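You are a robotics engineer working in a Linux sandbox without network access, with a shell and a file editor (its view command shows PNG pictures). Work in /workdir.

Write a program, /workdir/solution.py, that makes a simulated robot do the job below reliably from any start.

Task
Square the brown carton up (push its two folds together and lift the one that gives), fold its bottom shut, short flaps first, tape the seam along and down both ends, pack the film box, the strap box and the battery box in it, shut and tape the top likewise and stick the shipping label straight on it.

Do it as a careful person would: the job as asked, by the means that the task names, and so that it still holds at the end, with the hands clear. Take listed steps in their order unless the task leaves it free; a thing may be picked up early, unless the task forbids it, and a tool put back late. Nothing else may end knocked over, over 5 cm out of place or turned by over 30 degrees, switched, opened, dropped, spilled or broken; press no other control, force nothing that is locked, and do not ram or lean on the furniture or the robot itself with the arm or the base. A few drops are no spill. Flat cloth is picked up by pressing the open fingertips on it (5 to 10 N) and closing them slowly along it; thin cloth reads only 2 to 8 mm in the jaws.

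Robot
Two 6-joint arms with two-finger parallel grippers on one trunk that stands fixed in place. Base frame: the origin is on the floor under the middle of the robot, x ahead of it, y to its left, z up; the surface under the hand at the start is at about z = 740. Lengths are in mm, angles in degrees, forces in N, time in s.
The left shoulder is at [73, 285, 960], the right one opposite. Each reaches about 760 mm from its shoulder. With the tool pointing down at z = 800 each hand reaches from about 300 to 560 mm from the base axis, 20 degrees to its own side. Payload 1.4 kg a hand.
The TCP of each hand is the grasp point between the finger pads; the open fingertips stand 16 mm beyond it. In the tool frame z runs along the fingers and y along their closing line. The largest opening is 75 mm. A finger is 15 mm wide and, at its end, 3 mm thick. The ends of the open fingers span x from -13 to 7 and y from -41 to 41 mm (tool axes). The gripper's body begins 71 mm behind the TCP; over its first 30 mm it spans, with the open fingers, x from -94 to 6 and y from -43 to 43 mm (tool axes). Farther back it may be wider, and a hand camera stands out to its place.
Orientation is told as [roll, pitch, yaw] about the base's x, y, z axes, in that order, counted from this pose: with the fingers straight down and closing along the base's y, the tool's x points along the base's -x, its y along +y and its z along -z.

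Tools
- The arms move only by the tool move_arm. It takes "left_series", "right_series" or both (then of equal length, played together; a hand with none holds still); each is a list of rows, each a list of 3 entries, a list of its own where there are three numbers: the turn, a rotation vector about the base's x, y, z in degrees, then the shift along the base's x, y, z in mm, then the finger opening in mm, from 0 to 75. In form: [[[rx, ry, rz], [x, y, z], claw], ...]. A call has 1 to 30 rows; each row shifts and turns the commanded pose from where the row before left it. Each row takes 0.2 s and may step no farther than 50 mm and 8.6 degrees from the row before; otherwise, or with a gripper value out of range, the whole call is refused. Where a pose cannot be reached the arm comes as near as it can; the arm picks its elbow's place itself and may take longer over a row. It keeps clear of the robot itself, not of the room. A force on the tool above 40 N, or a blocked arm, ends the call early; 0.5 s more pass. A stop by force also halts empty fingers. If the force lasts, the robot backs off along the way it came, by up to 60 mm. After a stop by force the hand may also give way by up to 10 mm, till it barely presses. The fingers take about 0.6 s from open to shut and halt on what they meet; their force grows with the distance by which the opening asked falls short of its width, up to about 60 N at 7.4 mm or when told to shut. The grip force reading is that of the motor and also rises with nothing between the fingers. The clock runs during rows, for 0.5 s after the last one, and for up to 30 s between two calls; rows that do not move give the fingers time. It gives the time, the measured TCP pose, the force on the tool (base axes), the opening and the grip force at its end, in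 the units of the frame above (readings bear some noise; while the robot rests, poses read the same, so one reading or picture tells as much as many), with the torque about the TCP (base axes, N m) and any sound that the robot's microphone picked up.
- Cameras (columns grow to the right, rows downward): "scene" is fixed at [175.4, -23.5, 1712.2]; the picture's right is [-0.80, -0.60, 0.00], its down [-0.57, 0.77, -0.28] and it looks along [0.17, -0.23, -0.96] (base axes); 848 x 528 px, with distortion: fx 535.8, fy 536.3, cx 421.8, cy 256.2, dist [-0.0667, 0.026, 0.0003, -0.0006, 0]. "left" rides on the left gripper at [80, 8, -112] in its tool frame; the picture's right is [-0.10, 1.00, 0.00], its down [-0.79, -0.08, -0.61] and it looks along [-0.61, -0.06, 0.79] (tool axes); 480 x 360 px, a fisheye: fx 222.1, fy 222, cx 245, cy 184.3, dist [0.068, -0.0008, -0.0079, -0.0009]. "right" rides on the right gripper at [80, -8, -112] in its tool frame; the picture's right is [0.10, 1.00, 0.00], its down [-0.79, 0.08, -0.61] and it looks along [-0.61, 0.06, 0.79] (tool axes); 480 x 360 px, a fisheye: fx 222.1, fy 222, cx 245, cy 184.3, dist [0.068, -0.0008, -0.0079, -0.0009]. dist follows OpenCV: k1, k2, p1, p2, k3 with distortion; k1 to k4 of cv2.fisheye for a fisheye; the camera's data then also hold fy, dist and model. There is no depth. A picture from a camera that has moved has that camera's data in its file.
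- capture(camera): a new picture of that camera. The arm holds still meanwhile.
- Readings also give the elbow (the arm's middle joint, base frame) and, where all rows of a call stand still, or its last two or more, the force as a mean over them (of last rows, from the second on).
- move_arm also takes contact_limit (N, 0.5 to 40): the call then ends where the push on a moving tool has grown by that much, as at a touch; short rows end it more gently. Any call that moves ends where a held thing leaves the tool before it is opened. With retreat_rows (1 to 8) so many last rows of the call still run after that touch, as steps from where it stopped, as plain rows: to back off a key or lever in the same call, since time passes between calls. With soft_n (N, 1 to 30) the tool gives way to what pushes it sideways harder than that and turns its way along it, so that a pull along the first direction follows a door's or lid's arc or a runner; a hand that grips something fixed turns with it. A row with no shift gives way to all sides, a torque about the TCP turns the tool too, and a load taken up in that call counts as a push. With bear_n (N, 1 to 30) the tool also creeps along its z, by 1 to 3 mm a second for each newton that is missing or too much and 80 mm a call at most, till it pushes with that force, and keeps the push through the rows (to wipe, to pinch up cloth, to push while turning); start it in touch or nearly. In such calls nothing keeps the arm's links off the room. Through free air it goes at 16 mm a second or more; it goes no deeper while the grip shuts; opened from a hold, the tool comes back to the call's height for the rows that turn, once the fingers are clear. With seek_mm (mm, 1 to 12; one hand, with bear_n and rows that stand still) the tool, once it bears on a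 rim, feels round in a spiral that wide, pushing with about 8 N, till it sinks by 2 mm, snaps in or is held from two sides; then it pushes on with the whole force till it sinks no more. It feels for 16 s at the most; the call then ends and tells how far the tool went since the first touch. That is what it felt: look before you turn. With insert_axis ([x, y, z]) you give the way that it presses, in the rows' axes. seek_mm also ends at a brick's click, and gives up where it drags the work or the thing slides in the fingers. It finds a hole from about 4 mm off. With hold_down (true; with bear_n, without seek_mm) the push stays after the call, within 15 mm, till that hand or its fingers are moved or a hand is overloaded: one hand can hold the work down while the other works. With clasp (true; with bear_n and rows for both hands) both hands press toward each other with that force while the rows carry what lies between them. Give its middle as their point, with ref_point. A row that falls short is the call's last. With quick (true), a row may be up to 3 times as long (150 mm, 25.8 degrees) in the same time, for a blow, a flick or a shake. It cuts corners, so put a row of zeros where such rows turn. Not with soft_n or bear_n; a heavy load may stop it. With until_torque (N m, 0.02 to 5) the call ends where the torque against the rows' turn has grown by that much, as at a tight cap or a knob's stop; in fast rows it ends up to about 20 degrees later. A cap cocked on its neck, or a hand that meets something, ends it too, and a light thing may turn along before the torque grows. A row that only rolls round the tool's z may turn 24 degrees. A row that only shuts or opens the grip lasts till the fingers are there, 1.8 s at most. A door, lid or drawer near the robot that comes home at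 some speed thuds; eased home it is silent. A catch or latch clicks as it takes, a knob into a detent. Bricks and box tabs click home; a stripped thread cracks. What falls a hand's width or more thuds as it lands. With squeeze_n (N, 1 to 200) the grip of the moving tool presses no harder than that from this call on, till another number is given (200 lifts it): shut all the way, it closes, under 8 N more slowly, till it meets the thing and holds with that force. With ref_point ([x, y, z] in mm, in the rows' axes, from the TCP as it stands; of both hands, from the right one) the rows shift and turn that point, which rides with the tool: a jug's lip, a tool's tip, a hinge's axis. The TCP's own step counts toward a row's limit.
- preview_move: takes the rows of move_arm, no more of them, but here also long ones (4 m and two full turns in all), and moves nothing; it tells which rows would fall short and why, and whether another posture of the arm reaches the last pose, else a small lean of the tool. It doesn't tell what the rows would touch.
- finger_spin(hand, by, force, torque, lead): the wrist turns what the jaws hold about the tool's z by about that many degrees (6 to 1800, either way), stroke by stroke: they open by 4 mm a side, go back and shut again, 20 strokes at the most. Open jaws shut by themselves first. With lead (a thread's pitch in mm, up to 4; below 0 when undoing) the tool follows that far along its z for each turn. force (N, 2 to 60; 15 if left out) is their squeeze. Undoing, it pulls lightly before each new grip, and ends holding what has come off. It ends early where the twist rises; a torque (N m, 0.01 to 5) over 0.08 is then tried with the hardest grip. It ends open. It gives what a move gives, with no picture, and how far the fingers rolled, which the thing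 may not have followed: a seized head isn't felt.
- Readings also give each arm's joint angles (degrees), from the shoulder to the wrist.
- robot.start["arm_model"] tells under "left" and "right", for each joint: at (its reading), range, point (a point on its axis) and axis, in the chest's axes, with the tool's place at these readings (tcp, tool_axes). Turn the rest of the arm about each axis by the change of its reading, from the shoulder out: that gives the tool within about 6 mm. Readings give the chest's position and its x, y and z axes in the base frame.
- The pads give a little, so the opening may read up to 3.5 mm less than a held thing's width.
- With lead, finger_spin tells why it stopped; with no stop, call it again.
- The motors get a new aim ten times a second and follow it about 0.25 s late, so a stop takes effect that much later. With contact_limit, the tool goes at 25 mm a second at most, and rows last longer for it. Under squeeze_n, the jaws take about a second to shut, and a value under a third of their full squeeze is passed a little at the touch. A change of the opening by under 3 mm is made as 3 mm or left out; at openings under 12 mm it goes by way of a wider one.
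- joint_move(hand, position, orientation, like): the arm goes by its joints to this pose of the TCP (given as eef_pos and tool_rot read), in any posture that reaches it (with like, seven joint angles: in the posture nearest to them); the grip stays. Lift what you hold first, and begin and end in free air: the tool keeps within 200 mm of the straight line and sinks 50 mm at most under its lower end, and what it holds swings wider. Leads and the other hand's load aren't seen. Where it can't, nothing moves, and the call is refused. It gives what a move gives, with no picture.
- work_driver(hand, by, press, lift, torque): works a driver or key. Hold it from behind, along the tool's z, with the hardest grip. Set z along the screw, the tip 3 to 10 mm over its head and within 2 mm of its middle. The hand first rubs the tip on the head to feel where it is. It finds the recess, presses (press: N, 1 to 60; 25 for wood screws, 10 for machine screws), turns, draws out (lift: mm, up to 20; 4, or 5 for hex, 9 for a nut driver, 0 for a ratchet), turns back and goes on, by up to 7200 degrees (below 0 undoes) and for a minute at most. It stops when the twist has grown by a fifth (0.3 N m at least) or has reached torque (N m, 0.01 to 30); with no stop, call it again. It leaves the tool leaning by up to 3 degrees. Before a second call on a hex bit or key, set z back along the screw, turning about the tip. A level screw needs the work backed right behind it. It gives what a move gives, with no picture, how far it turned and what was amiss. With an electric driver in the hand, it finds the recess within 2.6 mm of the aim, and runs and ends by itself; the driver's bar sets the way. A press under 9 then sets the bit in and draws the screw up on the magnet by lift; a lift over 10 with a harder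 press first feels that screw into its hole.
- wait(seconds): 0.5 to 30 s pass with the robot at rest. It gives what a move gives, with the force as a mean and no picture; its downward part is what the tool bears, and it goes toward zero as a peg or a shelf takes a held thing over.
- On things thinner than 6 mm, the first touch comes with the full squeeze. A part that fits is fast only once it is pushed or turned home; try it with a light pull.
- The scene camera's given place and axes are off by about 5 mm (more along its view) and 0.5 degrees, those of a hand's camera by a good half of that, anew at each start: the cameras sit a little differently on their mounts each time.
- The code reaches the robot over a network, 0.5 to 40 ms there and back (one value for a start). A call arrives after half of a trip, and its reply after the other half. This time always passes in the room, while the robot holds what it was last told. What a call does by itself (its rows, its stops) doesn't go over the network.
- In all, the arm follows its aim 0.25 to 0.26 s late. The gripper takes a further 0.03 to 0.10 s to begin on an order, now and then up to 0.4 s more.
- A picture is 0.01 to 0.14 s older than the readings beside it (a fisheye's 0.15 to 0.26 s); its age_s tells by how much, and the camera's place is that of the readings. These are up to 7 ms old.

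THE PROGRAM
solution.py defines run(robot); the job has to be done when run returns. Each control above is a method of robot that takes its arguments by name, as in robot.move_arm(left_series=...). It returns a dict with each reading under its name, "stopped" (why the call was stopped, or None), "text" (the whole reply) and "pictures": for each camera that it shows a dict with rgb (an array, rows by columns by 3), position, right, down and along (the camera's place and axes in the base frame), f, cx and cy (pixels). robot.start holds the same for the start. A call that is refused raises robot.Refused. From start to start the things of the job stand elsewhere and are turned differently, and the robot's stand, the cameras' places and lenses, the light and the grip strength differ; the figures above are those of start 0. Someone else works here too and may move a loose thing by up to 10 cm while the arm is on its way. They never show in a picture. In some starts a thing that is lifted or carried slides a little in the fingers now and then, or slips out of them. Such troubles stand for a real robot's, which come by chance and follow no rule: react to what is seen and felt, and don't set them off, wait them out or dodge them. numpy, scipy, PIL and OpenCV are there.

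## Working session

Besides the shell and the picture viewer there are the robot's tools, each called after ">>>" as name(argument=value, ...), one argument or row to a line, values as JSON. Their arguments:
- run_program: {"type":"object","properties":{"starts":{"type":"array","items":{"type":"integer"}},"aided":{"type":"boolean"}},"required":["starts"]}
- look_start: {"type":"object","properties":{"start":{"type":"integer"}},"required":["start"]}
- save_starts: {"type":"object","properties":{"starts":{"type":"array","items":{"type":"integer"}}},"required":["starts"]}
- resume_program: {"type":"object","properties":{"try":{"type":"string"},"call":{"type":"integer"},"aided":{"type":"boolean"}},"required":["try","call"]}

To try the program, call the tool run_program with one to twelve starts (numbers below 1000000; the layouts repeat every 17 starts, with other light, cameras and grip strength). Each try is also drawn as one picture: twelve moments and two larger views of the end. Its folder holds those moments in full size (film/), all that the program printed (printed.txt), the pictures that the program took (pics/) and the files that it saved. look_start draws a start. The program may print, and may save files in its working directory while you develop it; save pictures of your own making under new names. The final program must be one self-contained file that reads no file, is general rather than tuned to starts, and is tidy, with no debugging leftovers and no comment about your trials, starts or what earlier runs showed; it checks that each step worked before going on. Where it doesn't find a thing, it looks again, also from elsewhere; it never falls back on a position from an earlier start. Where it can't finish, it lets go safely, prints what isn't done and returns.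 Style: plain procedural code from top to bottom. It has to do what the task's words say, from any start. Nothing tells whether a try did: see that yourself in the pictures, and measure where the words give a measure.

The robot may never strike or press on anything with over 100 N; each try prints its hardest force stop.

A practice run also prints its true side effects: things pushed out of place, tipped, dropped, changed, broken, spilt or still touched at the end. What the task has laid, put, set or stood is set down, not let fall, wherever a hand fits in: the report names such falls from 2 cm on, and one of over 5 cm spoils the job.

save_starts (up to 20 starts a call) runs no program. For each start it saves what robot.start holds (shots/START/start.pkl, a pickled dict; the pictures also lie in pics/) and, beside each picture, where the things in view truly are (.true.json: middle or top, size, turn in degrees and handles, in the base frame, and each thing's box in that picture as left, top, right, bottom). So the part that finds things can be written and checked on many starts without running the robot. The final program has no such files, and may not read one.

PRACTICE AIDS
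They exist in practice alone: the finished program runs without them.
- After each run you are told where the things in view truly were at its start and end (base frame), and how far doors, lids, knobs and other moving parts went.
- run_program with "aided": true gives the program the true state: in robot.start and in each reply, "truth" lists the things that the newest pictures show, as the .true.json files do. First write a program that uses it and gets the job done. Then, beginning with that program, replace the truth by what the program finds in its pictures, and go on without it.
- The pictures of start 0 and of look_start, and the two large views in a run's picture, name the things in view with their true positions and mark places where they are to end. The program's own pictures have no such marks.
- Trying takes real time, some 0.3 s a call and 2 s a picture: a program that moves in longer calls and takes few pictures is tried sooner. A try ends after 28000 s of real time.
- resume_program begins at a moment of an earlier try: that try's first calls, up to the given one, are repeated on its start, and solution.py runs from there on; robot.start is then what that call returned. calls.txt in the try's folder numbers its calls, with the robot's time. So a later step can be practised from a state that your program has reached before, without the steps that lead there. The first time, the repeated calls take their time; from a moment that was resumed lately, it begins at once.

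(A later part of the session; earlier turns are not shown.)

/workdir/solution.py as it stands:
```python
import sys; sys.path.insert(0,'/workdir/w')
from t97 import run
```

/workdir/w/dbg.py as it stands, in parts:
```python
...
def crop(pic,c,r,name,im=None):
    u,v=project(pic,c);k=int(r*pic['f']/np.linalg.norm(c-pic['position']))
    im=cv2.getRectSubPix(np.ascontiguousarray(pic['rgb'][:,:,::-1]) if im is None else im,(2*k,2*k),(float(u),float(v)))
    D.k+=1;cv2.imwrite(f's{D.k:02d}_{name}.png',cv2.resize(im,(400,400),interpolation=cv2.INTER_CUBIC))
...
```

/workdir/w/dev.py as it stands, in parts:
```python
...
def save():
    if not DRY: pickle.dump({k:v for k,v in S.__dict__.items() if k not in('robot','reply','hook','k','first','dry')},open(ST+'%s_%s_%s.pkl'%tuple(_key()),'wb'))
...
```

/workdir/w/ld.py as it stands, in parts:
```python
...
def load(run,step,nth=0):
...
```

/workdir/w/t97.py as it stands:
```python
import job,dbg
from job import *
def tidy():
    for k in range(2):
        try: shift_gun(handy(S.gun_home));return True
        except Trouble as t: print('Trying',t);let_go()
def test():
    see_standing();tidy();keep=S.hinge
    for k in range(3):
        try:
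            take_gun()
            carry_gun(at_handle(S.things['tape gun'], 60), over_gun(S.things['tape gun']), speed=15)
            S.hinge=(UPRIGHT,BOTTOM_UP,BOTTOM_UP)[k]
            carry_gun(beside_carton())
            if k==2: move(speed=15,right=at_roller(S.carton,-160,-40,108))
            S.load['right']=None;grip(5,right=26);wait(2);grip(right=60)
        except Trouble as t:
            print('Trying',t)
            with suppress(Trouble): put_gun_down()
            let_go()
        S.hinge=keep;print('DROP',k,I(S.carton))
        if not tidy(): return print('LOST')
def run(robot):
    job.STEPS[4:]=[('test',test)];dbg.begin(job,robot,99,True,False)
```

```bash
cd /workdir/w; cp final.py /workdir/solution.py; cp final.py sol_v11.py; ls ../runs/133_start479; tail -c 3500 ../runs/133_start479/printed.txt; grep -n "^def " job.py | head -120
```

```text
D.pkl
calls.txt
film
film.png
log.txt
pics
printed.txt
s01_135.png
s02_see.png
s03_see.png
s04_stand.png
s05_see.png
s06_see.png
s07_hang.png
s08_over.png
s09_laid.png
solution.py
14:def outward(h, heading, radius, z, lean):
19:def parking(h, eye):
34:def park(*hands):
42:def glance(h):
47:def views(spots):
59:def without(pic, name):
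69:def spot(pic, name, lie, near, reach, turn):
74:def find(*names):
103:def still_there(h, name):
118:def bare(pic):
125:def see_carton(shapes):
153:def see_standing():
157:def approach(**ways):
165:def packed():
169:def holds(h, low, high):
173:def lag(h):
178:def survey():
203:def find_things():
215:def hand_balls(claw):
223:def room(points, radii=0, handled='carton'):
235:def off_trunk(way):
242:def leeway(h, way, handled='carton'):
250:def room_at(name, place):
257:def rake(name):
287:def backstop(place, push=0, down=0, up=0, lean=26):
293:def lifter(place, angle, push=0, out=0, up=0):
301:def astride(place, angle, roll, up, across=0, claw=50):
310:def squaring_place():
326:def slide_flat_carton(goal):
340:def raise_fold(place):
366:def fold_over(place):
383:def square_up():
402:def by_flap(hinge, yaw, slope, bend=None, claw=None):
409:def stand_up():
445:def at_short_flap(h, place, inward, up, lean, claw=75, push=(0, 0)):
454:def spread_long_flaps():
471:def fold_short_flaps():
507:def on_short_flap(place, up, down=0):
513:def at_long_flap(place, side, angle, out=0, down=0, claw=None):
521:def fold_long_flap(flap, side):
557:def gun_point(along, left):
562:def at_handle(place, up=0, claw=None):
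568:def over_gun(place, claw=None):
575:def gun_reach(place):
579:def swivelled(place):
586:def handy(place):
592:def across_gun(place, turn, along, left, z, lean=0, claw=None):
599:def draw_gun_by_roll():
617:def tip_gun_over():
655:def draw_gun_nearer():
669:def fetch_gun_back(goal):
709:def over_handle(place, up=0, claw=None):
714:def slide_gun(goal):
725:def shift_gun(goal):
743:def hub_breadth():
749:def carry_gun(*ways, speed=30):
756:def take_gun():
775:def put_gun_down():
786:def at_roller(place, y, up, slope, push=0, down=0):
794:def beside_carton():
799:def on_ridge(place, up, down=0, claw=75):
805:def brace(place, push=0, out=0, up=0):
811:def roller_place():
817:def unwound():
822:def snapped():
826:def roll(*stages, braced=False):
835:def roll_along_seam():
852:def tack_seam():
866:def lay_strip():
885:def tape_end():
907:def pushers(place, half, lever, out=0, up=0):
917:def turn_quarter(done, half, lever):
938:def clasp(h, middle, yaw, pitch, dip, half, push=0):
945:def carry_clasped(path, half, push):
970:def astray(goal):
974:def slide_to(goal, z):
981:def stand_at(goal):
988:def back_to_work_place():
993:def tilt_over(goal, height, nearer, depth):
1003:def feel_stance():
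1024:def lying_place():
1028:def turn_over():
1045:def work_place(wanted=(430, -180)):
1061:def at_box(name, place, lean=0, off=0, roll=0, up=0, claw=None):
1068:def access(h, name, place, *how):
1077:def packing_grip(name, place):
1086:def relay(name):
1109:def pick_box(h, name, turn, how):
1139:def set_box_down(h, name, goal, lean, off, roll=0):
1152:def berth(name):
1159:def put_in(name):
1182:def is_packed(name):
1190:def fetch_box(names):
1213:def pack(*names):
1229:def at_label(place, z, roll, along, up, slope, claw=None):
1234:def label_goal():
1238:def fetch_label():
1276:def see_label(near, rise, slope):
1288:def lay_label():
1311:def press_label():
1322:def straighten_gun():
1327:def shutting(end):
1354:def let_go():
1366:def run(robot):
```

>>> run_program(
  starts=[500,501,502,503,504,505,506,507,508,509,510,511],
)

```text
start 500: the program ran to its end; ended at 1910 s after 863 calls; force stops 0; side effects: none; picture: runs/134_start500/film.png
truly, at the start (base frame, mm): brown carton middle [391.0, -138.0, 742.0], turned -86.0 degrees; film box middle [529.0, 60.0, 759.0], turned 175.0 degrees; brown carton inside top [346.0, -141.0, 818.0], turned -86.0 degrees; strap box middle [367.0, 78.0, 760.0], turned 55.0 degrees; battery box middle [363.0, 308.0, 755.0], turned 100.0 degrees; shipping label middle [500.0, 229.0, 815.0], turned -72.0 degrees; brown carton left bottom flap middle [304.0, -109.0, 748.0], turned to 0.0 degrees (shut 90.0, open 0.0); brown carton front bottom flap middle [302.0, -144.0, 742.0], turned to 0.0 degrees (shut 90.0, open 0.0); brown carton left wall middle [388.0, -103.0, 748.0], turned to 2.0 degrees (shut 90.0, open 0.0); brown carton back bottom flap middle [313.0, -294.0, 751.0], turned to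 0.0 degrees (shut 90.0, open 0.0); brown carton left top flap middle [473.0, -97.0, 748.0], turned to 0.0 degrees (shut 90.0, open 0.0); brown carton back wall middle [401.0, -288.0, 751.0], turned to 178.0 degrees (shut 90.0, open 0.0); brown carton front top flap middle [480.0, -132.0, 742.0], turned to 0.0 degrees (shut 90.0, open 0.0); label feeder middle [525.0, 237.0, 777.0], turned -72.0 degrees; brown carton right bottom flap middle [319.0, -329.0, 744.0], turned to -0.0 degrees (shut 90.0, open 0.0); brown carton right wall middle [404.0, -323.0, 744.0], turned to 2.0 degrees (shut 90.0, open 0.0)
truly, at the end (base frame, mm): brown carton middle [495.0, -181.0, 792.0], turned -90.0 degrees; shipping label middle [455.0, -188.0, 845.0], turned 179.0 degrees
truly, parts that move: brown carton left bottom flap turns from 90 (shut) to 0 (open) degrees: 0 at the start, 0 to 154.9 on the way, 89.7 at the end; brown carton front bottom flap turns from 90 (shut) to 0 (open) degrees: 0 at the start, -1.5 to 90.3 on the way, 89.9 at the end; brown carton left wall turns from 90 (shut) to 0 (open) degrees: 2 at the start, 2 to 135 on the way, 89 at the end; brown carton back bottom flap turns from 90 (shut) to 0 (open) degrees: 0 at the start, -19.4 to 90 on the way, 90 at the end; brown carton left top flap turns from 90 (shut) to 0 (open) degrees: 0 at the start, -1.9 to 132.4 on the way, 89.9 at the end; brown carton back wall turns from 90 (shut) to 0 (open) degrees: 178 at the start, 45 to 178 on the way, 91 at the end; brown carton front top flap turns from 90 (shut) to 0 (open) degrees: 0 at the start, -0.1 to 90.3 on the way, 90.2 at the end; brown carton right bottom flap turns from 90 (shut) to 0 (open) degrees: -0 at the start, -0 to 156.7 on the way,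 89.7 at the end
Trying to tape the other end of the bottom: the tape gun has slid in the fingers.
Trying to tape the other end of the bottom: an arm was stopped on its way.
Trying to pack the battery box: the battery box is not in the fingers.
The carton is packed, taped and labelled.

start 501: the program ran to its end; ended at 1647 s after 763 calls; force stops 0; side effects: none; picture: runs/134_start501/film.png
truly, at the start (base frame, mm): film box middle [542.0, 49.0, 759.0], turned -7.0 degrees; brown carton inside top [430.0, -156.0, 818.0], turned -91.0 degrees; strap box middle [399.0, 57.0, 760.0], turned -156.0 degrees; battery box middle [361.0, 163.0, 755.0], turned -52.0 degrees; shipping label middle [530.0, 216.0, 815.0], turned -103.0 degrees; brown carton left bottom flap middle [390.0, -121.0, 748.0], turned to 0.0 degrees (shut 90.0, open 0.0); brown carton front bottom flap middle [386.0, -156.0, 742.0], turned to 0.0 degrees (shut 90.0, open 0.0); brown carton left wall middle [475.0, -122.0, 748.0], turned to 2.0 degrees (shut 90.0, open 0.0); brown carton back bottom flap middle [383.0, -305.0, 751.0], turned to 0.0 degrees (shut 90.0, open 0.0); label feeder middle [555.0, 211.0, 777.0], turned -103.0 degrees; brown carton back wall middle [472.0, -307.0, 751.0], turned to 178.0 degrees (shut 90.0, open 0.0); brown carton left top flap middle [560.0, -124.0, 748.0], turned to 0.0 degrees (shut 90.0, open 0.0); brown carton front top flap middle [563.0, -159.0, 742.0], turned to 0.0 degrees (shut 90.0, open 0.0); brown carton back top flap middle [560.0, -309.0, 751.0], turned to 0.0 degrees (shut 90.0, open 0.0)
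truly, at the end (base frame, mm): brown carton middle [487.0, -179.0, 792.0], turned -88.0 degrees; shipping label middle [439.0, -181.0, 845.0], turned -177.0 degrees
truly, parts that move: brown carton left bottom flap turns from 90 (shut) to 0 (open) degrees: 0 at the start, 0 to 154.9 on the way, 89.7 at the end; brown carton front bottom flap turns from 90 (shut) to 0 (open) degrees: 0 at the start, 0 to 90.3 on the way, 89.9 at the end; brown carton left wall turns from 90 (shut) to 0 (open) degrees: 2 at the start, 2 to 135 on the way, 88.9 at the end; brown carton back bottom flap turns from 90 (shut) to 0 (open) degrees: 0 at the start, -20 to 90 on the way, 90 at the end; brown carton back wall turns from 90 (shut) to 0 (open) degrees: 178 at the start, 45 to 178 on the way, 91.1 at the end; brown carton left top flap turns from 90 (shut) to 0 (open) degrees: 0 at the start, -0.9 to 134.3 on the way, 89.9 at the end; brown carton front top flap turns from 90 (shut) to 0 (open) degrees: 0 at the start, -0.7 to 90.3 on the way, 90.2 at the end; brown carton back top flap turns from 90 (shut) to 0 (open) degrees: 0 at the start, -4.1 to 90 on the way, 89.8 at the end
Trying to tape one end of the bottom: the tape gun has slid in the fingers.
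Trying to tape one end of the top: the tape gun has slid in the fingers.
The carton is packed, taped and labelled.

start 502: the program ran to its end; ended at 1483 s after 676 calls; force stops 0; side effects: none; picture: runs/134_start502/film.png
truly, at the start (base frame, mm): brown carton middle [290.0, -83.0, 742.0], turned -90.0 degrees; film box middle [482.0, 106.0, 759.0], turned 173.0 degrees; brown carton inside top [245.0, -83.0, 818.0], turned -90.0 degrees; strap box middle [348.0, 175.0, 760.0], turned 11.0 degrees; battery box middle [359.0, 276.0, 755.0], turned -166.0 degrees; shipping label middle [459.0, 227.0, 815.0], turned -96.0 degrees; brown carton left wall middle [290.0, -48.0, 748.0], turned to 2.0 degrees (shut 90.0, open 0.0); label feeder middle [485.0, 224.0, 777.0], turned -96.0 degrees; brown carton front top flap middle [379.0, -83.0, 742.0], turned to 0.0 degrees (shut 90.0, open 0.0); brown carton back wall middle [290.0, -233.0, 751.0], turned to 178.0 degrees (shut 90.0, open 0.0); brown carton left top flap middle [375.0, -48.0, 748.0], turned to 0.0 degrees (shut 90.0, open 0.0); brown carton back top flap middle [379.0, -233.0, 751.0], turned to 0.0 degrees (shut 90.0, open 0.0); brown carton front bottom flap middle [201.0, -83.0, 742.0], turned to 0.0 degrees (shut 90.0, open 0.0); brown carton left bottom flap middle [205.0, -48.0, 748.0], turned to 0.0 degrees (shut 90.0, open 0.0); brown carton back bottom flap middle [202.0, -233.0, 751.0], turned to 0.0 degrees (shut 90.0, open 0.0); carton leaflet middle [708.0, -100.0, 873.0], turned -86.0 degrees
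truly, at the end (base frame, mm): brown carton middle [479.0, -184.0, 792.0], turned -87.0 degrees; shipping label middle [430.0, -188.0, 845.0], turned -177.0 degrees
truly, parts that move: brown carton left wall turns from 90 (shut) to 0 (open) degrees: 2 at the start, 2 to 135 on the way, 88.9 at the end; brown carton front top flap turns from 90 (shut) to 0 (open) degrees: 0 at the start, -0.5 to 90.3 on the way, 90.2 at the end; brown carton back wall turns from 90 (shut) to 0 (open) degrees: 178 at the start, 45 to 178 on the way, 91.1 at the end; brown carton left top flap turns from 90 (shut) to 0 (open) degrees: 0 at the start, 0 to 134.4 on the way, 89.9 at the end; brown carton back top flap turns from 90 (shut) to 0 (open) degrees: 0 at the start, -4.7 to 90.2 on the way, 89.9 at the end; brown carton front bottom flap turns from 90 (shut) to 0 (open) degrees: 0 at the start, -1.6 to 90.4 on the way, 90 at the end; brown carton left bottom flap turns from 90 (shut) to 0 (open) degrees: 0 at the start, 0 to 155.4 on the way, 89.7 at the end; brown carton back bottom flap turns from 90 (shut) to 0 (open) degrees: 0 at the start, -10.9 to 90.2 on the way, 90 at the end
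The carton is packed, taped and labelled.

start 503: the program ran to its end; ended at 2180 s after 990 calls; force stops 0; side effects: none; picture: runs/134_start503/film.png
truly, at the start (base frame, mm): brown carton middle [546.0, -250.0, 742.0], turned -102.0 degrees; film box middle [609.0, -36.0, 759.0], turned 20.0 degrees; brown carton inside top [502.0, -240.0, 818.0], turned -102.0 degrees; strap box middle [468.0, -23.0, 760.0], turned 150.0 degrees; battery box middle [440.0, 110.0, 755.0], turned 75.0 degrees; shipping label middle [615.0, 176.0, 815.0], turned -117.0 degrees; brown carton left bottom flap middle [470.0, -198.0, 748.0], turned to 0.0 degrees (shut 90.0, open 0.0); brown carton front bottom flap middle [459.0, -231.0, 742.0], turned to 0.0 degrees (shut 90.0, open 0.0); brown carton back bottom flap middle [428.0, -378.0, 751.0], turned to 0.0 degrees (shut 90.0, open 0.0); brown carton left wall middle [553.0, -215.0, 748.0], turned to 2.0 degrees (shut 90.0, open 0.0); brown carton right bottom flap middle [424.0, -413.0, 744.0], turned to -0.0 degrees (shut 90.0, open 0.0); brown carton back wall middle [515.0, -396.0, 751.0], turned to 178.0 degrees (shut 90.0, open 0.0); brown carton left top flap middle [636.0, -233.0, 748.0], turned to 0.0 degrees (shut 90.0, open 0.0)
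truly, at the end (base frame, mm): brown carton middle [508.0, -182.0, 792.0], turned -88.0 degrees; shipping label middle [464.0, -186.0, 845.0], turned -176.0 degrees
truly, parts that move: brown carton left bottom flap turns from 90 (shut) to 0 (open) degrees: 0 at the start, 0 to 156.8 on the way, 89.7 at the end; brown carton front bottom flap turns from 90 (shut) to 0 (open) degrees: 0 at the start, 0 to 90.3 on the way, 90 at the end; brown carton back bottom flap turns from 90 (shut) to 0 (open) degrees: 0 at the start, -21.7 to 90 on the way, 90 at the end; brown carton left wall turns from 90 (shut) to 0 (open) degrees: 2 at the start, 2 to 135 on the way, 89 at the end; brown carton right bottom flap turns from 90 (shut) to 0 (open) degrees: -0 at the start, -0 to 159.3 on the way, 89.7 at the end; brown carton back wall turns from 90 (shut) to 0 (open) degrees: 178 at the start, 45 to 178 on the way, 91 at the end; brown carton left top flap turns from 90 (shut) to 0 (open) degrees: 0 at the start, 0 to 134.4 on the way, 89.8 at the end; brown carton front top flap turns from 90 (shut) to 0 (open) degrees: 0 at the start, -0.7 to 90.3 on the way, 90.2 at the end
Trying to tape one end of the bottom: the tape gun has slid in the fingers.
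Trying to tape one end of the top: the tape gun has slid in the fingers.
Trying to tape one end of the top: the tape gun has slipped out.
Trying to tape one end of the top: the carton has moved.
Trying to tape one end of the top: the tape gun has slid in the fingers.
The carton is packed, taped and labelled.

start 504: the program ran to its end; ended at 1830 s after 819 calls; force stops 0; side effects: none; picture: runs/134_start504/film.png
truly, at the start (base frame, mm): brown carton middle [438.0, -129.0, 742.0], turned -58.0 degrees; film box middle [347.0, 106.0, 759.0], turned 178.0 degrees; brown carton inside top [400.0, -152.0, 818.0], turned -58.0 degrees; strap box middle [571.0, 90.0, 760.0], turned -21.0 degrees; battery box middle [434.0, 312.0, 755.0], turned 160.0 degrees; shipping label middle [570.0, 236.0, 815.0], turned -67.0 degrees; brown carton left bottom flap middle [348.0, -144.0, 748.0], turned to 0.0 degrees (shut 90.0, open 0.0); brown carton front bottom flap middle [363.0, -176.0, 742.0], turned to 0.0 degrees (shut 90.0, open 0.0); brown carton left wall middle [420.0, -99.0, 748.0], turned to 2.0 degrees (shut 90.0, open 0.0); brown carton left top flap middle [492.0, -54.0, 748.0], turned to 0.0 degrees (shut 90.0, open 0.0); brown carton back bottom flap middle [442.0, -303.0, 751.0], turned to 0.0 degrees (shut 90.0, open 0.0); brown carton front top flap middle [514.0, -82.0, 742.0], turned to 0.0 degrees (shut 90.0, open 0.0); label feeder middle [594.0, 246.0, 777.0], turned -67.0 degrees; brown carton back wall middle [518.0, -256.0, 751.0], turned to 178.0 degrees (shut 90.0, open 0.0); brown carton back top flap middle [593.0, -209.0, 751.0], turned to 0.0 degrees (shut 90.0, open 0.0)
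truly, at the end (base frame, mm): brown carton middle [493.0, -179.0, 792.0], turned -86.0 degrees; shipping label middle [447.0, -182.0, 845.0], turned -176.0 degrees
truly, parts that move: brown carton left bottom flap turns from 90 (shut) to 0 (open) degrees: 0 at the start, 0 to 156.9 on the way, 89.7 at the end; brown carton front bottom flap turns from 90 (shut) to 0 (open) degrees: 0 at the start, -1.1 to 90.5 on the way, 90 at the end; brown carton left wall turns from 90 (shut) to 0 (open) degrees: 2 at the start, 2 to 135 on the way, 89.5 at the end; brown carton left top flap turns from 90 (shut) to 0 (open) degrees: 0 at the start, 0 to 132.3 on the way, 89.9 at the end; brown carton back bottom flap turns from 90 (shut) to 0 (open) degrees: 0 at the start, -11 to 90.2 on the way, 90 at the end; brown carton front top flap turns from 90 (shut) to 0 (open) degrees: 0 at the start, -0.4 to 90.3 on the way, 90.2 at the end; brown carton back wall turns from 90 (shut) to 0 (open) degrees: 178 at the start, 45 to 178 on the way, 90.5 at the end; brown carton back top flap turns from 90 (shut) to 0 (open) degrees: 0 at the start, -2.9 to 90.3 on the way, 90 at the end
Trying to tape one end of the bottom: the tape gun has slipped out.
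Trying to tape one end of the bottom: the tape gun has moved.
Trying to pack the battery box: the battery box is not in the fingers.
Trying to tape one end of the top: the carton has moved.
The carton is packed, taped and labelled.

start 505: the program ran to its end; ended at 1637 s after 745 calls; force stops 0; side effects: none; picture: runs/134_start505/film.png
truly, at the start (base frame, mm): brown carton middle [387.0, -297.0, 742.0], turned -107.0 degrees; film box middle [430.0, -77.0, 759.0], turned -96.0 degrees; brown carton inside top [345.0, -283.0, 818.0], turned -107.0 degrees; strap box middle [286.0, -63.0, 760.0], turned 106.0 degrees; battery box middle [329.0, 142.0, 755.0], turned -158.0 degrees; shipping label middle [528.0, 49.0, 815.0], turned -89.0 degrees; brown carton left bottom flap middle [317.0, -238.0, 748.0], turned to 0.0 degrees (shut 90.0, open 0.0); brown carton front bottom flap middle [302.0, -270.0, 742.0], turned to 0.0 degrees (shut 90.0, open 0.0); brown carton left wall middle [398.0, -263.0, 748.0], turned to 2.0 degrees (shut 90.0, open 0.0); brown carton back bottom flap middle [258.0, -413.0, 751.0], turned to 0.0 degrees (shut 90.0, open 0.0); brown carton back wall middle [343.0, -440.0, 751.0], turned to 178.0 degrees (shut 90.0, open 0.0); brown carton left top flap middle [479.0, -288.0, 748.0], turned to 0.0 degrees (shut 90.0, open 0.0); brown carton front top flap middle [472.0, -323.0, 742.0], turned to 0.0 degrees (shut 90.0, open 0.0); brown carton back top flap middle [427.0, -466.0, 751.0], turned to 0.0 degrees (shut 90.0, open 0.0); label feeder middle [554.0, 50.0, 777.0], turned -89.0 degrees
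truly, at the end (base frame, mm): brown carton middle [507.0, -184.0, 792.0], turned -89.0 degrees; shipping label middle [472.0, -186.0, 845.0], turned -177.0 degrees
truly, parts that move: brown carton left bottom flap turns from 90 (shut) to 0 (open) degrees: 0 at the start, 0 to 161 on the way, 89.7 at the end; brown carton front bottom flap turns from 90 (shut) to 0 (open) degrees: 0 at the start, 0 to 90.5 on the way, 90 at the end; brown carton left wall turns from 90 (shut) to 0 (open) degrees: 2 at the start, 2 to 135 on the way, 88.9 at the end; brown carton back bottom flap turns from 90 (shut) to 0 (open) degrees: 0 at the start, -12 to 90.2 on the way, 90 at the end; brown carton back wall turns from 90 (shut) to 0 (open) degrees: 178 at the start, 45 to 178 on the way, 91.1 at the end; brown carton left top flap turns from 90 (shut) to 0 (open) degrees: 0 at the start, 0 to 134.2 on the way, 89.9 at the end; brown carton front top flap turns from 90 (shut) to 0 (open) degrees: 0 at the start, -0.5 to 90.3 on the way, 90.2 at the end; brown carton back top flap turns from 90 (shut) to 0 (open) degrees: 0 at the start, -4.1 to 90.2 on the way, 89.9 at the end
Trying to tape one end of the bottom: an arm was stopped on its way.
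Trying to pack the battery box: the battery box is not in the fingers.
The carton is packed, taped and labelled.

start 506: the program ran to its end; ended at 1516 s after 694 calls; force stops 0; side effects: none; picture: runs/134_start506/film.png
truly, at the start (base frame, mm): brown carton middle [575.0, -266.0, 742.0], turned -114.0 degrees; film box middle [681.0, -52.0, 759.0], turned -22.0 degrees; brown carton inside top [534.0, -248.0, 818.0], turned -114.0 degrees; strap box middle [413.0, -71.0, 760.0], turned -21.0 degrees; battery box middle [387.0, 47.0, 755.0], turned 114.0 degrees; shipping label middle [513.0, 119.0, 815.0], turned -69.0 degrees; brown carton back bottom flap middle [434.0, -368.0, 751.0], turned to 0.0 degrees (shut 90.0, open 0.0); brown carton right bottom flap middle [423.0, -402.0, 744.0], turned to -0.0 degrees (shut 90.0, open 0.0); brown carton front bottom flap middle [494.0, -230.0, 742.0], turned to 0.0 degrees (shut 90.0, open 0.0); brown carton left bottom flap middle [511.0, -200.0, 748.0], turned to 0.0 degrees (shut 90.0, open 0.0); brown carton back wall middle [515.0, -403.0, 751.0], turned to 178.0 degrees (shut 90.0, open 0.0); brown carton left wall middle [589.0, -234.0, 748.0], turned to 2.0 degrees (shut 90.0, open 0.0); label feeder middle [537.0, 128.0, 777.0], turned -69.0 degrees; brown carton back top flap middle [597.0, -439.0, 751.0], turned to 0.0 degrees (shut 90.0, open 0.0); brown carton front top flap middle [656.0, -301.0, 742.0], turned to 0.0 degrees (shut 90.0, open 0.0); brown carton left top flap middle [667.0, -268.0, 748.0], turned to 0.0 degrees (shut 90.0, open 0.0)
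truly, at the end (base frame, mm): brown carton middle [498.0, -188.0, 792.0], turned -87.0 degrees; shipping label middle [451.0, -191.0, 845.0], turned -177.0 degrees
truly, parts that move: brown carton back bottom flap turns from 90 (shut) to 0 (open) degrees: 0 at the start, -11.5 to 90 on the way, 90 at the end; brown carton right bottom flap turns from 90 (shut) to 0 (open) degrees: -0 at the start, -0 to 160.3 on the way, 92.3 at the end; brown carton front bottom flap turns from 90 (shut) to 0 (open) degrees: 0 at the start, -0.1 to 90.4 on the way, 90 at the end; brown carton left bottom flap turns from 90 (shut) to 0 (open) degrees: 0 at the start, 0 to 157.7 on the way, 89.7 at the end; brown carton back wall turns from 90 (shut) to 0 (open) degrees: 178 at the start, 45 to 178 on the way, 91 at the end; brown carton left wall turns from 90 (shut) to 0 (open) degrees: 2 at the start, 2 to 135 on the way, 89 at the end; brown carton back top flap turns from 90 (shut) to 0 (open) degrees: 0 at the start, -4.6 to 90.1 on the way, 89.9 at the end; brown carton front top flap turns from 90 (shut) to 0 (open) degrees: 0 at the start, -0.7 to 90.3 on the way, 90.2 at the end
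Trying to tape one end of the bottom: the carton has moved.
The carton is packed, taped and labelled.

start 507: the program ran to its end; ended at 1460 s after 667 calls; force stops 0; side effects: none; picture: runs/134_start507/film.png
truly, at the start (base frame, mm): brown carton middle [274.0, -119.0, 742.0], turned -89.0 degrees; film box middle [427.0, 43.0, 759.0], turned -26.0 degrees; brown carton inside top [229.0, -120.0, 818.0], turned -89.0 degrees; strap box middle [277.0, 97.0, 760.0], turned -101.0 degrees; battery box middle [266.0, 263.0, 755.0], turned 172.0 degrees; shipping label middle [428.0, 264.0, 815.0], turned -116.0 degrees; brown carton left wall middle [273.0, -84.0, 748.0], turned to 2.0 degrees (shut 90.0, open 0.0); brown carton left top flap middle [358.0, -82.0, 748.0], turned to 0.0 degrees (shut 90.0, open 0.0); brown carton front top flap middle [363.0, -117.0, 742.0], turned to 0.0 degrees (shut 90.0, open 0.0); brown carton left bottom flap middle [188.0, -86.0, 748.0], turned to 0.0 degrees (shut 90.0, open 0.0); brown carton front bottom flap middle [185.0, -121.0, 742.0], turned to 0.0 degrees (shut 90.0, open 0.0); brown carton back wall middle [278.0, -269.0, 751.0], turned to 178.0 degrees (shut 90.0, open 0.0); brown carton back top flap middle [367.0, -267.0, 751.0], turned to 0.0 degrees (shut 90.0, open 0.0); brown carton back bottom flap middle [189.0, -271.0, 751.0], turned to 0.0 degrees (shut 90.0, open 0.0); label feeder middle [451.0, 252.0, 777.0], turned -116.0 degrees; carton leaflet middle [663.0, -126.0, 873.0], turned -102.0 degrees
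truly, at the end (base frame, mm): brown carton middle [452.0, -176.0, 792.0], turned -85.0 degrees; shipping label middle [408.0, -182.0, 845.0], turned -175.0 degrees
truly, parts that move: brown carton left wall turns from 90 (shut) to 0 (open) degrees: 2 at the start, 2 to 135 on the way, 89 at the end; brown carton left top flap turns from 90 (shut) to 0 (open) degrees: 0 at the start, -1.2 to 132.4 on the way, 89.8 at the end; brown carton front top flap turns from 90 (shut) to 0 (open) degrees: 0 at the start, -0.5 to 90.3 on the way, 90.1 at the end; brown carton left bottom flap turns from 90 (shut) to 0 (open) degrees: 0 at the start, 0 to 152.5 on the way, 89.7 at the end; brown carton front bottom flap turns from 90 (shut) to 0 (open) degrees: 0 at the start, -1.5 to 90.3 on the way, 89.9 at the end; brown carton back wall turns from 90 (shut) to 0 (open) degrees: 178 at the start, 45 to 178 on the way, 91 at the end; brown carton back top flap turns from 90 (shut) to 0 (open) degrees: 0 at the start, -3 to 90.2 on the way, 89.8 at the end; brown carton back bottom flap turns from 90 (shut) to 0 (open) degrees: 0 at the start, -9.7 to 90 on the way, 90 at the end
Trying to pack the battery box: the battery box is not in the fingers.
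The carton is packed, taped and labelled.

start 508: the program ran to its end; ended at 1745 s after 797 calls; force stops 1, the hardest at 40 N; side effects: none; picture: runs/134_start508/film.png
truly, at the start (base frame, mm): film box middle [684.0, 59.0, 759.0], turned 25.0 degrees; brown carton inside top [466.0, -91.0, 818.0], turned -99.0 degrees; strap box middle [438.0, 132.0, 760.0], turned -30.0 degrees; battery box middle [488.0, 291.0, 755.0], turned -56.0 degrees; shipping label middle [651.0, 192.0, 815.0], turned -80.0 degrees; brown carton front bottom flap middle [422.0, -84.0, 742.0], turned to 0.0 degrees (shut 90.0, open 0.0); brown carton left bottom flap middle [432.0, -50.0, 748.0], turned to 0.0 degrees (shut 90.0, open 0.0); brown carton back bottom flap middle [398.0, -232.0, 751.0], turned to 0.0 degrees (shut 90.0, open 0.0); brown carton left wall middle [516.0, -64.0, 748.0], turned to 2.0 degrees (shut 90.0, open 0.0); brown carton back wall middle [486.0, -246.0, 751.0], turned to 178.0 degrees (shut 90.0, open 0.0); brown carton left top flap middle [599.0, -77.0, 748.0], turned to 0.0 degrees (shut 90.0, open 0.0); brown carton front top flap middle [598.0, -113.0, 742.0], turned to 0.0 degrees (shut 90.0, open 0.0); brown carton back top flap middle [574.0, -261.0, 751.0], turned to 0.0 degrees (shut 90.0, open 0.0); label feeder middle [676.0, 196.0, 777.0], turned -80.0 degrees
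truly, at the end (base frame, mm): brown carton middle [524.0, -183.0, 792.0], turned -88.0 degrees; shipping label middle [482.0, -193.0, 845.0], turned 179.0 degrees
truly, parts that move: brown carton front bottom flap turns from 90 (shut) to 0 (open) degrees: 0 at the start, -1.5 to 90.4 on the way, 90 at the end; brown carton left bottom flap turns from 90 (shut) to 0 (open) degrees: 0 at the start, 0 to 159.1 on the way, 89.7 at the end; brown carton back bottom flap turns from 90 (shut) to 0 (open) degrees: 0 at the start, -19.3 to 90.2 on the way, 90 at the end; brown carton left wall turns from 90 (shut) to 0 (open) degrees: 2 at the start, 2 to 135 on the way, 89 at the end; brown carton back wall turns from 90 (shut) to 0 (open) degrees: 178 at the start, 45 to 178 on the way, 91 at the end; brown carton left top flap turns from 90 (shut) to 0 (open) degrees: 0 at the start, -2.5 to 132.3 on the way, 89.9 at the end; brown carton front top flap turns from 90 (shut) to 0 (open) degrees: 0 at the start, -0.2 to 90.3 on the way, 90.2 at the end; brown carton back top flap turns from 90 (shut) to 0 (open) degrees: 0 at the start, -2.8 to 90.3 on the way, 90 at the end
Trying to tape one end of the top: the tape gun has slid in the fingers.
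Trying to put the tape gun straight: an arm was stopped on its way.
The carton is packed, taped and labelled.

start 509: the program ran to its end; ended at 1571 s after 704 calls; force stops 0; side effects: none; picture: runs/134_start509/film.png
truly, at the start (base frame, mm): film box middle [590.0, 92.0, 759.0], turned 1.0 degrees; brown carton inside top [348.0, -61.0, 818.0], turned -90.0 degrees; strap box middle [390.0, 106.0, 760.0], turned -8.0 degrees; battery box middle [395.0, 232.0, 755.0], turned 62.0 degrees; shipping label middle [540.0, 213.0, 815.0], turned -56.0 degrees; brown carton back bottom flap middle [304.0, -211.0, 751.0], turned to 0.0 degrees (shut 90.0, open 0.0); brown carton front bottom flap middle [303.0, -62.0, 742.0], turned to 0.0 degrees (shut 90.0, open 0.0); brown carton left bottom flap middle [307.0, -26.0, 748.0], turned to 0.0 degrees (shut 90.0, open 0.0); brown carton back wall middle [393.0, -211.0, 751.0], turned to 178.0 degrees (shut 90.0, open 0.0); brown carton right bottom flap middle [308.0, -247.0, 744.0], turned to -0.0 degrees (shut 90.0, open 0.0); brown carton left wall middle [392.0, -26.0, 748.0], turned to 2.0 degrees (shut 90.0, open 0.0); brown carton right wall middle [393.0, -246.0, 744.0], turned to 2.0 degrees (shut 90.0, open 0.0); brown carton back top flap middle [482.0, -211.0, 751.0], turned to 0.0 degrees (shut 90.0, open 0.0); brown carton front top flap middle [481.0, -61.0, 742.0], turned to 0.0 degrees (shut 90.0, open 0.0); brown carton left top flap middle [477.0, -26.0, 748.0], turned to 0.0 degrees (shut 90.0, open 0.0); brown carton right top flap middle [478.0, -246.0, 744.0], turned to -0.0 degrees (shut 90.0, open 0.0)
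truly, at the end (base frame, mm): brown carton middle [503.0, -185.0, 792.0], turned -88.0 degrees; shipping label middle [460.0, -186.0, 845.0], turned 179.0 degrees
truly, parts that move: brown carton back bottom flap turns from 90 (shut) to 0 (open) degrees: 0 at the start, -14 to 90 on the way, 90 at the end; brown carton front bottom flap turns from 90 (shut) to 0 (open) degrees: 0 at the start, 0 to 90.3 on the way, 90 at the end; brown carton left bottom flap turns from 90 (shut) to 0 (open) degrees: 0 at the start, 0 to 153.9 on the way, 89.7 at the end; brown carton back wall turns from 90 (shut) to 0 (open) degrees: 178 at the start, 45 to 178 on the way, 91 at the end; brown carton right bottom flap turns from 90 (shut) to 0 (open) degrees: -0 at the start, -0 to 158.3 on the way, 89.7 at the end; brown carton left wall turns from 90 (shut) to 0 (open) degrees: 2 at the start, 2 to 135 on the way, 89 at the end; brown carton right wall turns from 90 (shut) to 0 (open) degrees: 2 at the start, 2 to 135 on the way, 89 at the end; brown carton back top flap turns from 90 (shut) to 0 (open) degrees: 0 at the start, -2.8 to 90.1 on the way, 89.7 at the end
The carton is packed, taped and labelled.

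start 510: the program ran to its end; ended at 1505 s after 691 calls; force stops 0; side effects: none; picture: runs/134_start510/film.png
truly, at the start (base frame, mm): brown carton middle [317.0, -256.0, 742.0], turned -66.0 degrees; film box middle [485.0, -88.0, 759.0], turned 177.0 degrees; brown carton inside top [276.0, -274.0, 818.0], turned -66.0 degrees; strap box middle [314.0, -70.0, 760.0], turned 33.0 degrees; battery box middle [304.0, 76.0, 755.0], turned 45.0 degrees; shipping label middle [493.0, 83.0, 815.0], turned -116.0 degrees; brown carton back wall middle [379.0, -392.0, 751.0], turned to 178.0 degrees (shut 90.0, open 0.0); brown carton back bottom flap middle [298.0, -429.0, 751.0], turned to 0.0 degrees (shut 90.0, open 0.0); brown carton front bottom flap middle [236.0, -293.0, 742.0], turned to 0.0 degrees (shut 90.0, open 0.0); brown carton back top flap middle [460.0, -355.0, 751.0], turned to 0.0 degrees (shut 90.0, open 0.0); brown carton left wall middle [302.0, -224.0, 748.0], turned to 2.0 degrees (shut 90.0, open 0.0); brown carton left bottom flap middle [225.0, -259.0, 748.0], turned to 0.0 degrees (shut 90.0, open 0.0); brown carton front top flap middle [398.0, -219.0, 742.0], turned to 0.0 degrees (shut 90.0, open 0.0); brown carton left top flap middle [380.0, -189.0, 748.0], turned to 0.0 degrees (shut 90.0, open 0.0); red tape gun middle [364.0, -666.0, 769.0], turned 10.0 degrees; label feeder middle [516.0, 72.0, 777.0], turned -116.0 degrees
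truly, at the end (base frame, mm): brown carton middle [472.0, -216.0, 792.0], turned -92.0 degrees; shipping label middle [433.0, -213.0, 845.0], turned 180.0 degrees
truly, parts that move: brown carton back wall turns from 90 (shut) to 0 (open) degrees: 178 at the start, 45 to 178 on the way, 91 at the end; brown carton back bottom flap turns from 90 (shut) to 0 (open) degrees: 0 at the start, -12.5 to 90.3 on the way, 90 at the end; brown carton front bottom flap turns from 90 (shut) to 0 (open) degrees: 0 at the start, 0 to 90.3 on the way, 90 at the end; brown carton back top flap turns from 90 (shut) to 0 (open) degrees: 0 at the start, -4 to 90.3 on the way, 90.1 at the end; brown carton left wall turns from 90 (shut) to 0 (open) degrees: 2 at the start, 2 to 135 on the way, 89 at the end; brown carton left bottom flap turns from 90 (shut) to 0 (open) degrees: 0 at the start, 0 to 154.1 on the way, 89.7 at the end; brown carton front top flap turns from 90 (shut) to 0 (open) degrees: 0 at the start, -0.2 to 90.3 on the way, 90.2 at the end; brown carton left top flap turns from 90 (shut) to 0 (open) degrees: 0 at the start, 0 to 134.4 on the way, 89.9 at the end
Trying to tape the other end of the top: the tape has torn.
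The carton is packed, taped and labelled.

start 511: the program ran to its end; ended at 1604 s after 718 calls; force stops 0; side effects: none; picture: runs/134_start511/film.png
truly, at the start (base frame, mm): brown carton middle [489.0, -273.0, 742.0], turned -110.0 degrees; film box middle [607.0, -103.0, 759.0], turned -176.0 degrees; brown carton inside top [447.0, -258.0, 818.0], turned -110.0 degrees; strap box middle [463.0, -73.0, 760.0], turned 5.0 degrees; battery box middle [518.0, 119.0, 755.0], turned 5.0 degrees; shipping label middle [705.0, 29.0, 815.0], turned -98.0 degrees; brown carton left bottom flap middle [421.0, -211.0, 748.0], turned to 0.0 degrees (shut 90.0, open 0.0); brown carton front bottom flap middle [406.0, -243.0, 742.0], turned to 0.0 degrees (shut 90.0, open 0.0); brown carton back bottom flap middle [355.0, -384.0, 751.0], turned to 0.0 degrees (shut 90.0, open 0.0); brown carton left wall middle [501.0, -240.0, 748.0], turned to 2.0 degrees (shut 90.0, open 0.0); brown carton right bottom flap middle [347.0, -418.0, 744.0], turned to -0.0 degrees (shut 90.0, open 0.0); brown carton back wall middle [439.0, -414.0, 751.0], turned to 178.0 degrees (shut 90.0, open 0.0); brown carton left top flap middle [581.0, -269.0, 748.0], turned to 0.0 degrees (shut 90.0, open 0.0); brown carton front top flap middle [573.0, -303.0, 742.0], turned to 0.0 degrees (shut 90.0, open 0.0); brown carton back top flap middle [522.0, -444.0, 751.0], turned to 0.0 degrees (shut 90.0, open 0.0)
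truly, at the end (base frame, mm): brown carton middle [492.0, -177.0, 792.0], turned -87.0 degrees; shipping label middle [443.0, -177.0, 845.0], turned -177.0 degrees
truly, parts that move: brown carton left bottom flap turns from 90 (shut) to 0 (open) degrees: 0 at the start, 0 to 155.4 on the way, 89.7 at the end; brown carton front bottom flap turns from 90 (shut) to 0 (open) degrees: 0 at the start, 0 to 90.3 on the way, 90 at the end; brown carton back bottom flap turns from 90 (shut) to 0 (open) degrees: 0 at the start, -23.1 to 90 on the way, 90 at the end; brown carton left wall turns from 90 (shut) to 0 (open) degrees: 2 at the start, 2 to 135 on the way, 89 at the end; brown carton right bottom flap turns from 90 (shut) to 0 (open) degrees: -0 at the start, -0 to 156.7 on the way, 89.7 at the end; brown carton back wall turns from 90 (shut) to 0 (open) degrees: 178 at the start, 45 to 178 on the way, 91 at the end; brown carton left top flap turns from 90 (shut) to 0 (open) degrees: 0 at the start, 0 to 132.3 on the way, 89.9 at the end; brown carton front top flap turns from 90 (shut) to 0 (open) degrees: 0 at the start, -0.2 to 90.3 on the way, 90.2 at the end
Trying to pack the battery box: the battery box is not in the fingers.
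The carton is packed, taped and labelled.
```

```bash
cd /workdir/runs; ls 134_start500 134_start500/film; python3 -c "
from PIL import Image
im=Image.open('134_start500/film.png'); print(im.size)
import glob
for f in sorted(glob.glob('134_start500/film/*')): print(f, Image.open(f).size)
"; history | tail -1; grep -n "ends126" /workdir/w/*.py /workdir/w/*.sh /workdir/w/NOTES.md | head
```

```text
134_start500:
calls.txt
film
film.png
pics
printed.txt
solution.py

134_start500/film:
00_0s.png
01_348s.png
02_735s.png
03_963s.png
04_1185s.png
05_1312s.png
06_1438s.png
07_1597s.png
08_1643s.png
09_1760s.png
10_1805s.png
11_1910s.png
(1280, 1000)
134_start500/film/00_0s.png (640, 400)
134_start500/film/01_348s.png (640, 400)
134_start500/film/02_735s.png (640, 400)
134_start500/film/03_963s.png (640, 400)
134_start500/film/04_1185s.png (640, 400)
134_start500/film/05_1312s.png (640, 400)
134_start500/film/06_1438s.png (640, 400)
134_start500/film/07_1597s.png (640, 400)
134_start500/film/08_1643s.png (640, 400)
134_start500/film/09_1760s.png (640, 400)
134_start500/film/10_1805s.png (640, 400)
134_start500/film/11_1910s.png (640, 400)
```

View /workdir/runs/134_start510/film.png

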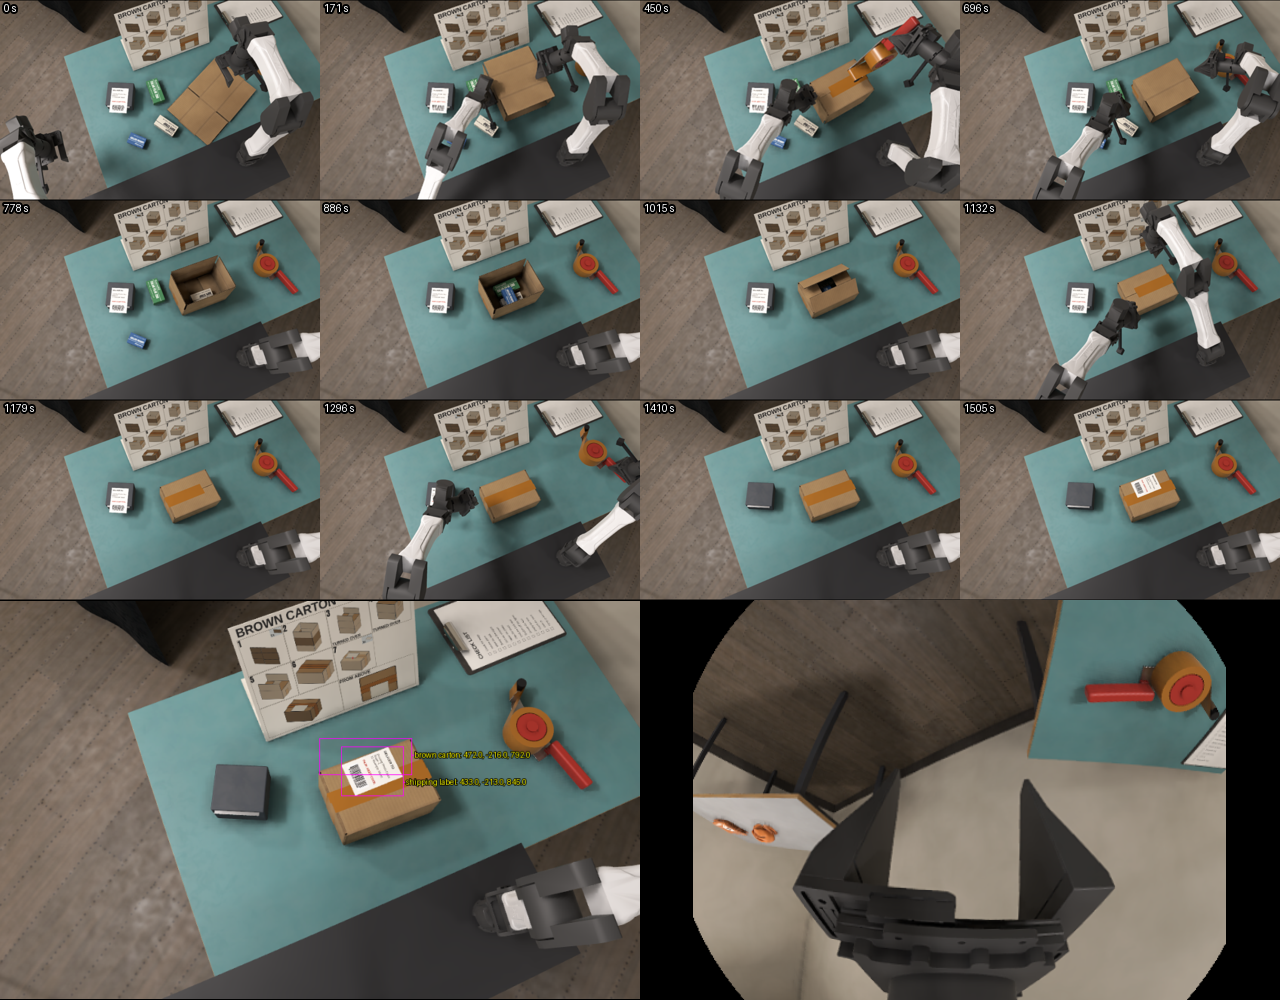

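```bash
cd /workdir/w; cat > ends.py <<'EOF'
import sys, glob, json, re
import numpy as np, cv2
from PIL import Image, ImageDraw
batch = sys.argv[1]
dirs = sorted(glob.glob(f'../runs/{batch}_start*'))
tiles = []
for d in dirs:
    f = sorted(glob.glob(d + '/pics/*scene.png'))[-1]
    cam = json.load(open(f[:-4] + '.json'))
    im = Image.open(f).convert('RGB')
    p = np.array([450., -185, 800]) - np.array(cam['position'])
    z = p @ np.array(cam['along'])
    u = cam['cx'] + cam['f'] * (p @ np.array(cam['right'])) / z
    v = cam['cy'] + cam['f'] * (p @ np.array(cam['down'])) / z
    t = im.crop((int(u - 130), int(v - 110), int(u + 130), int(v + 110))).resize((442, 374), Image.LANCZOS)
    ImageDraw.Draw(t).text((4, 4), d.split('/')[-1], fill=(255, 255, 0))
    tiles.append(t)
W = 4
out = Image.new('RGB', (442 * W, 374 * ((len(tiles) + W - 1) // W)))
for i, t in enumerate(tiles): out.paste(t, (442 * (i % W), 374 * (i // W)))
out.save(f'ends{batch}.png')
EOF
python3 ends.py 134; ls ../runs/134_start500/pics | tail -5; ls ../runs/134_start500/pics | wc -l
```

```text
875_right.png
880_right.json
880_right.png
896_right.json
896_right.png
326
```

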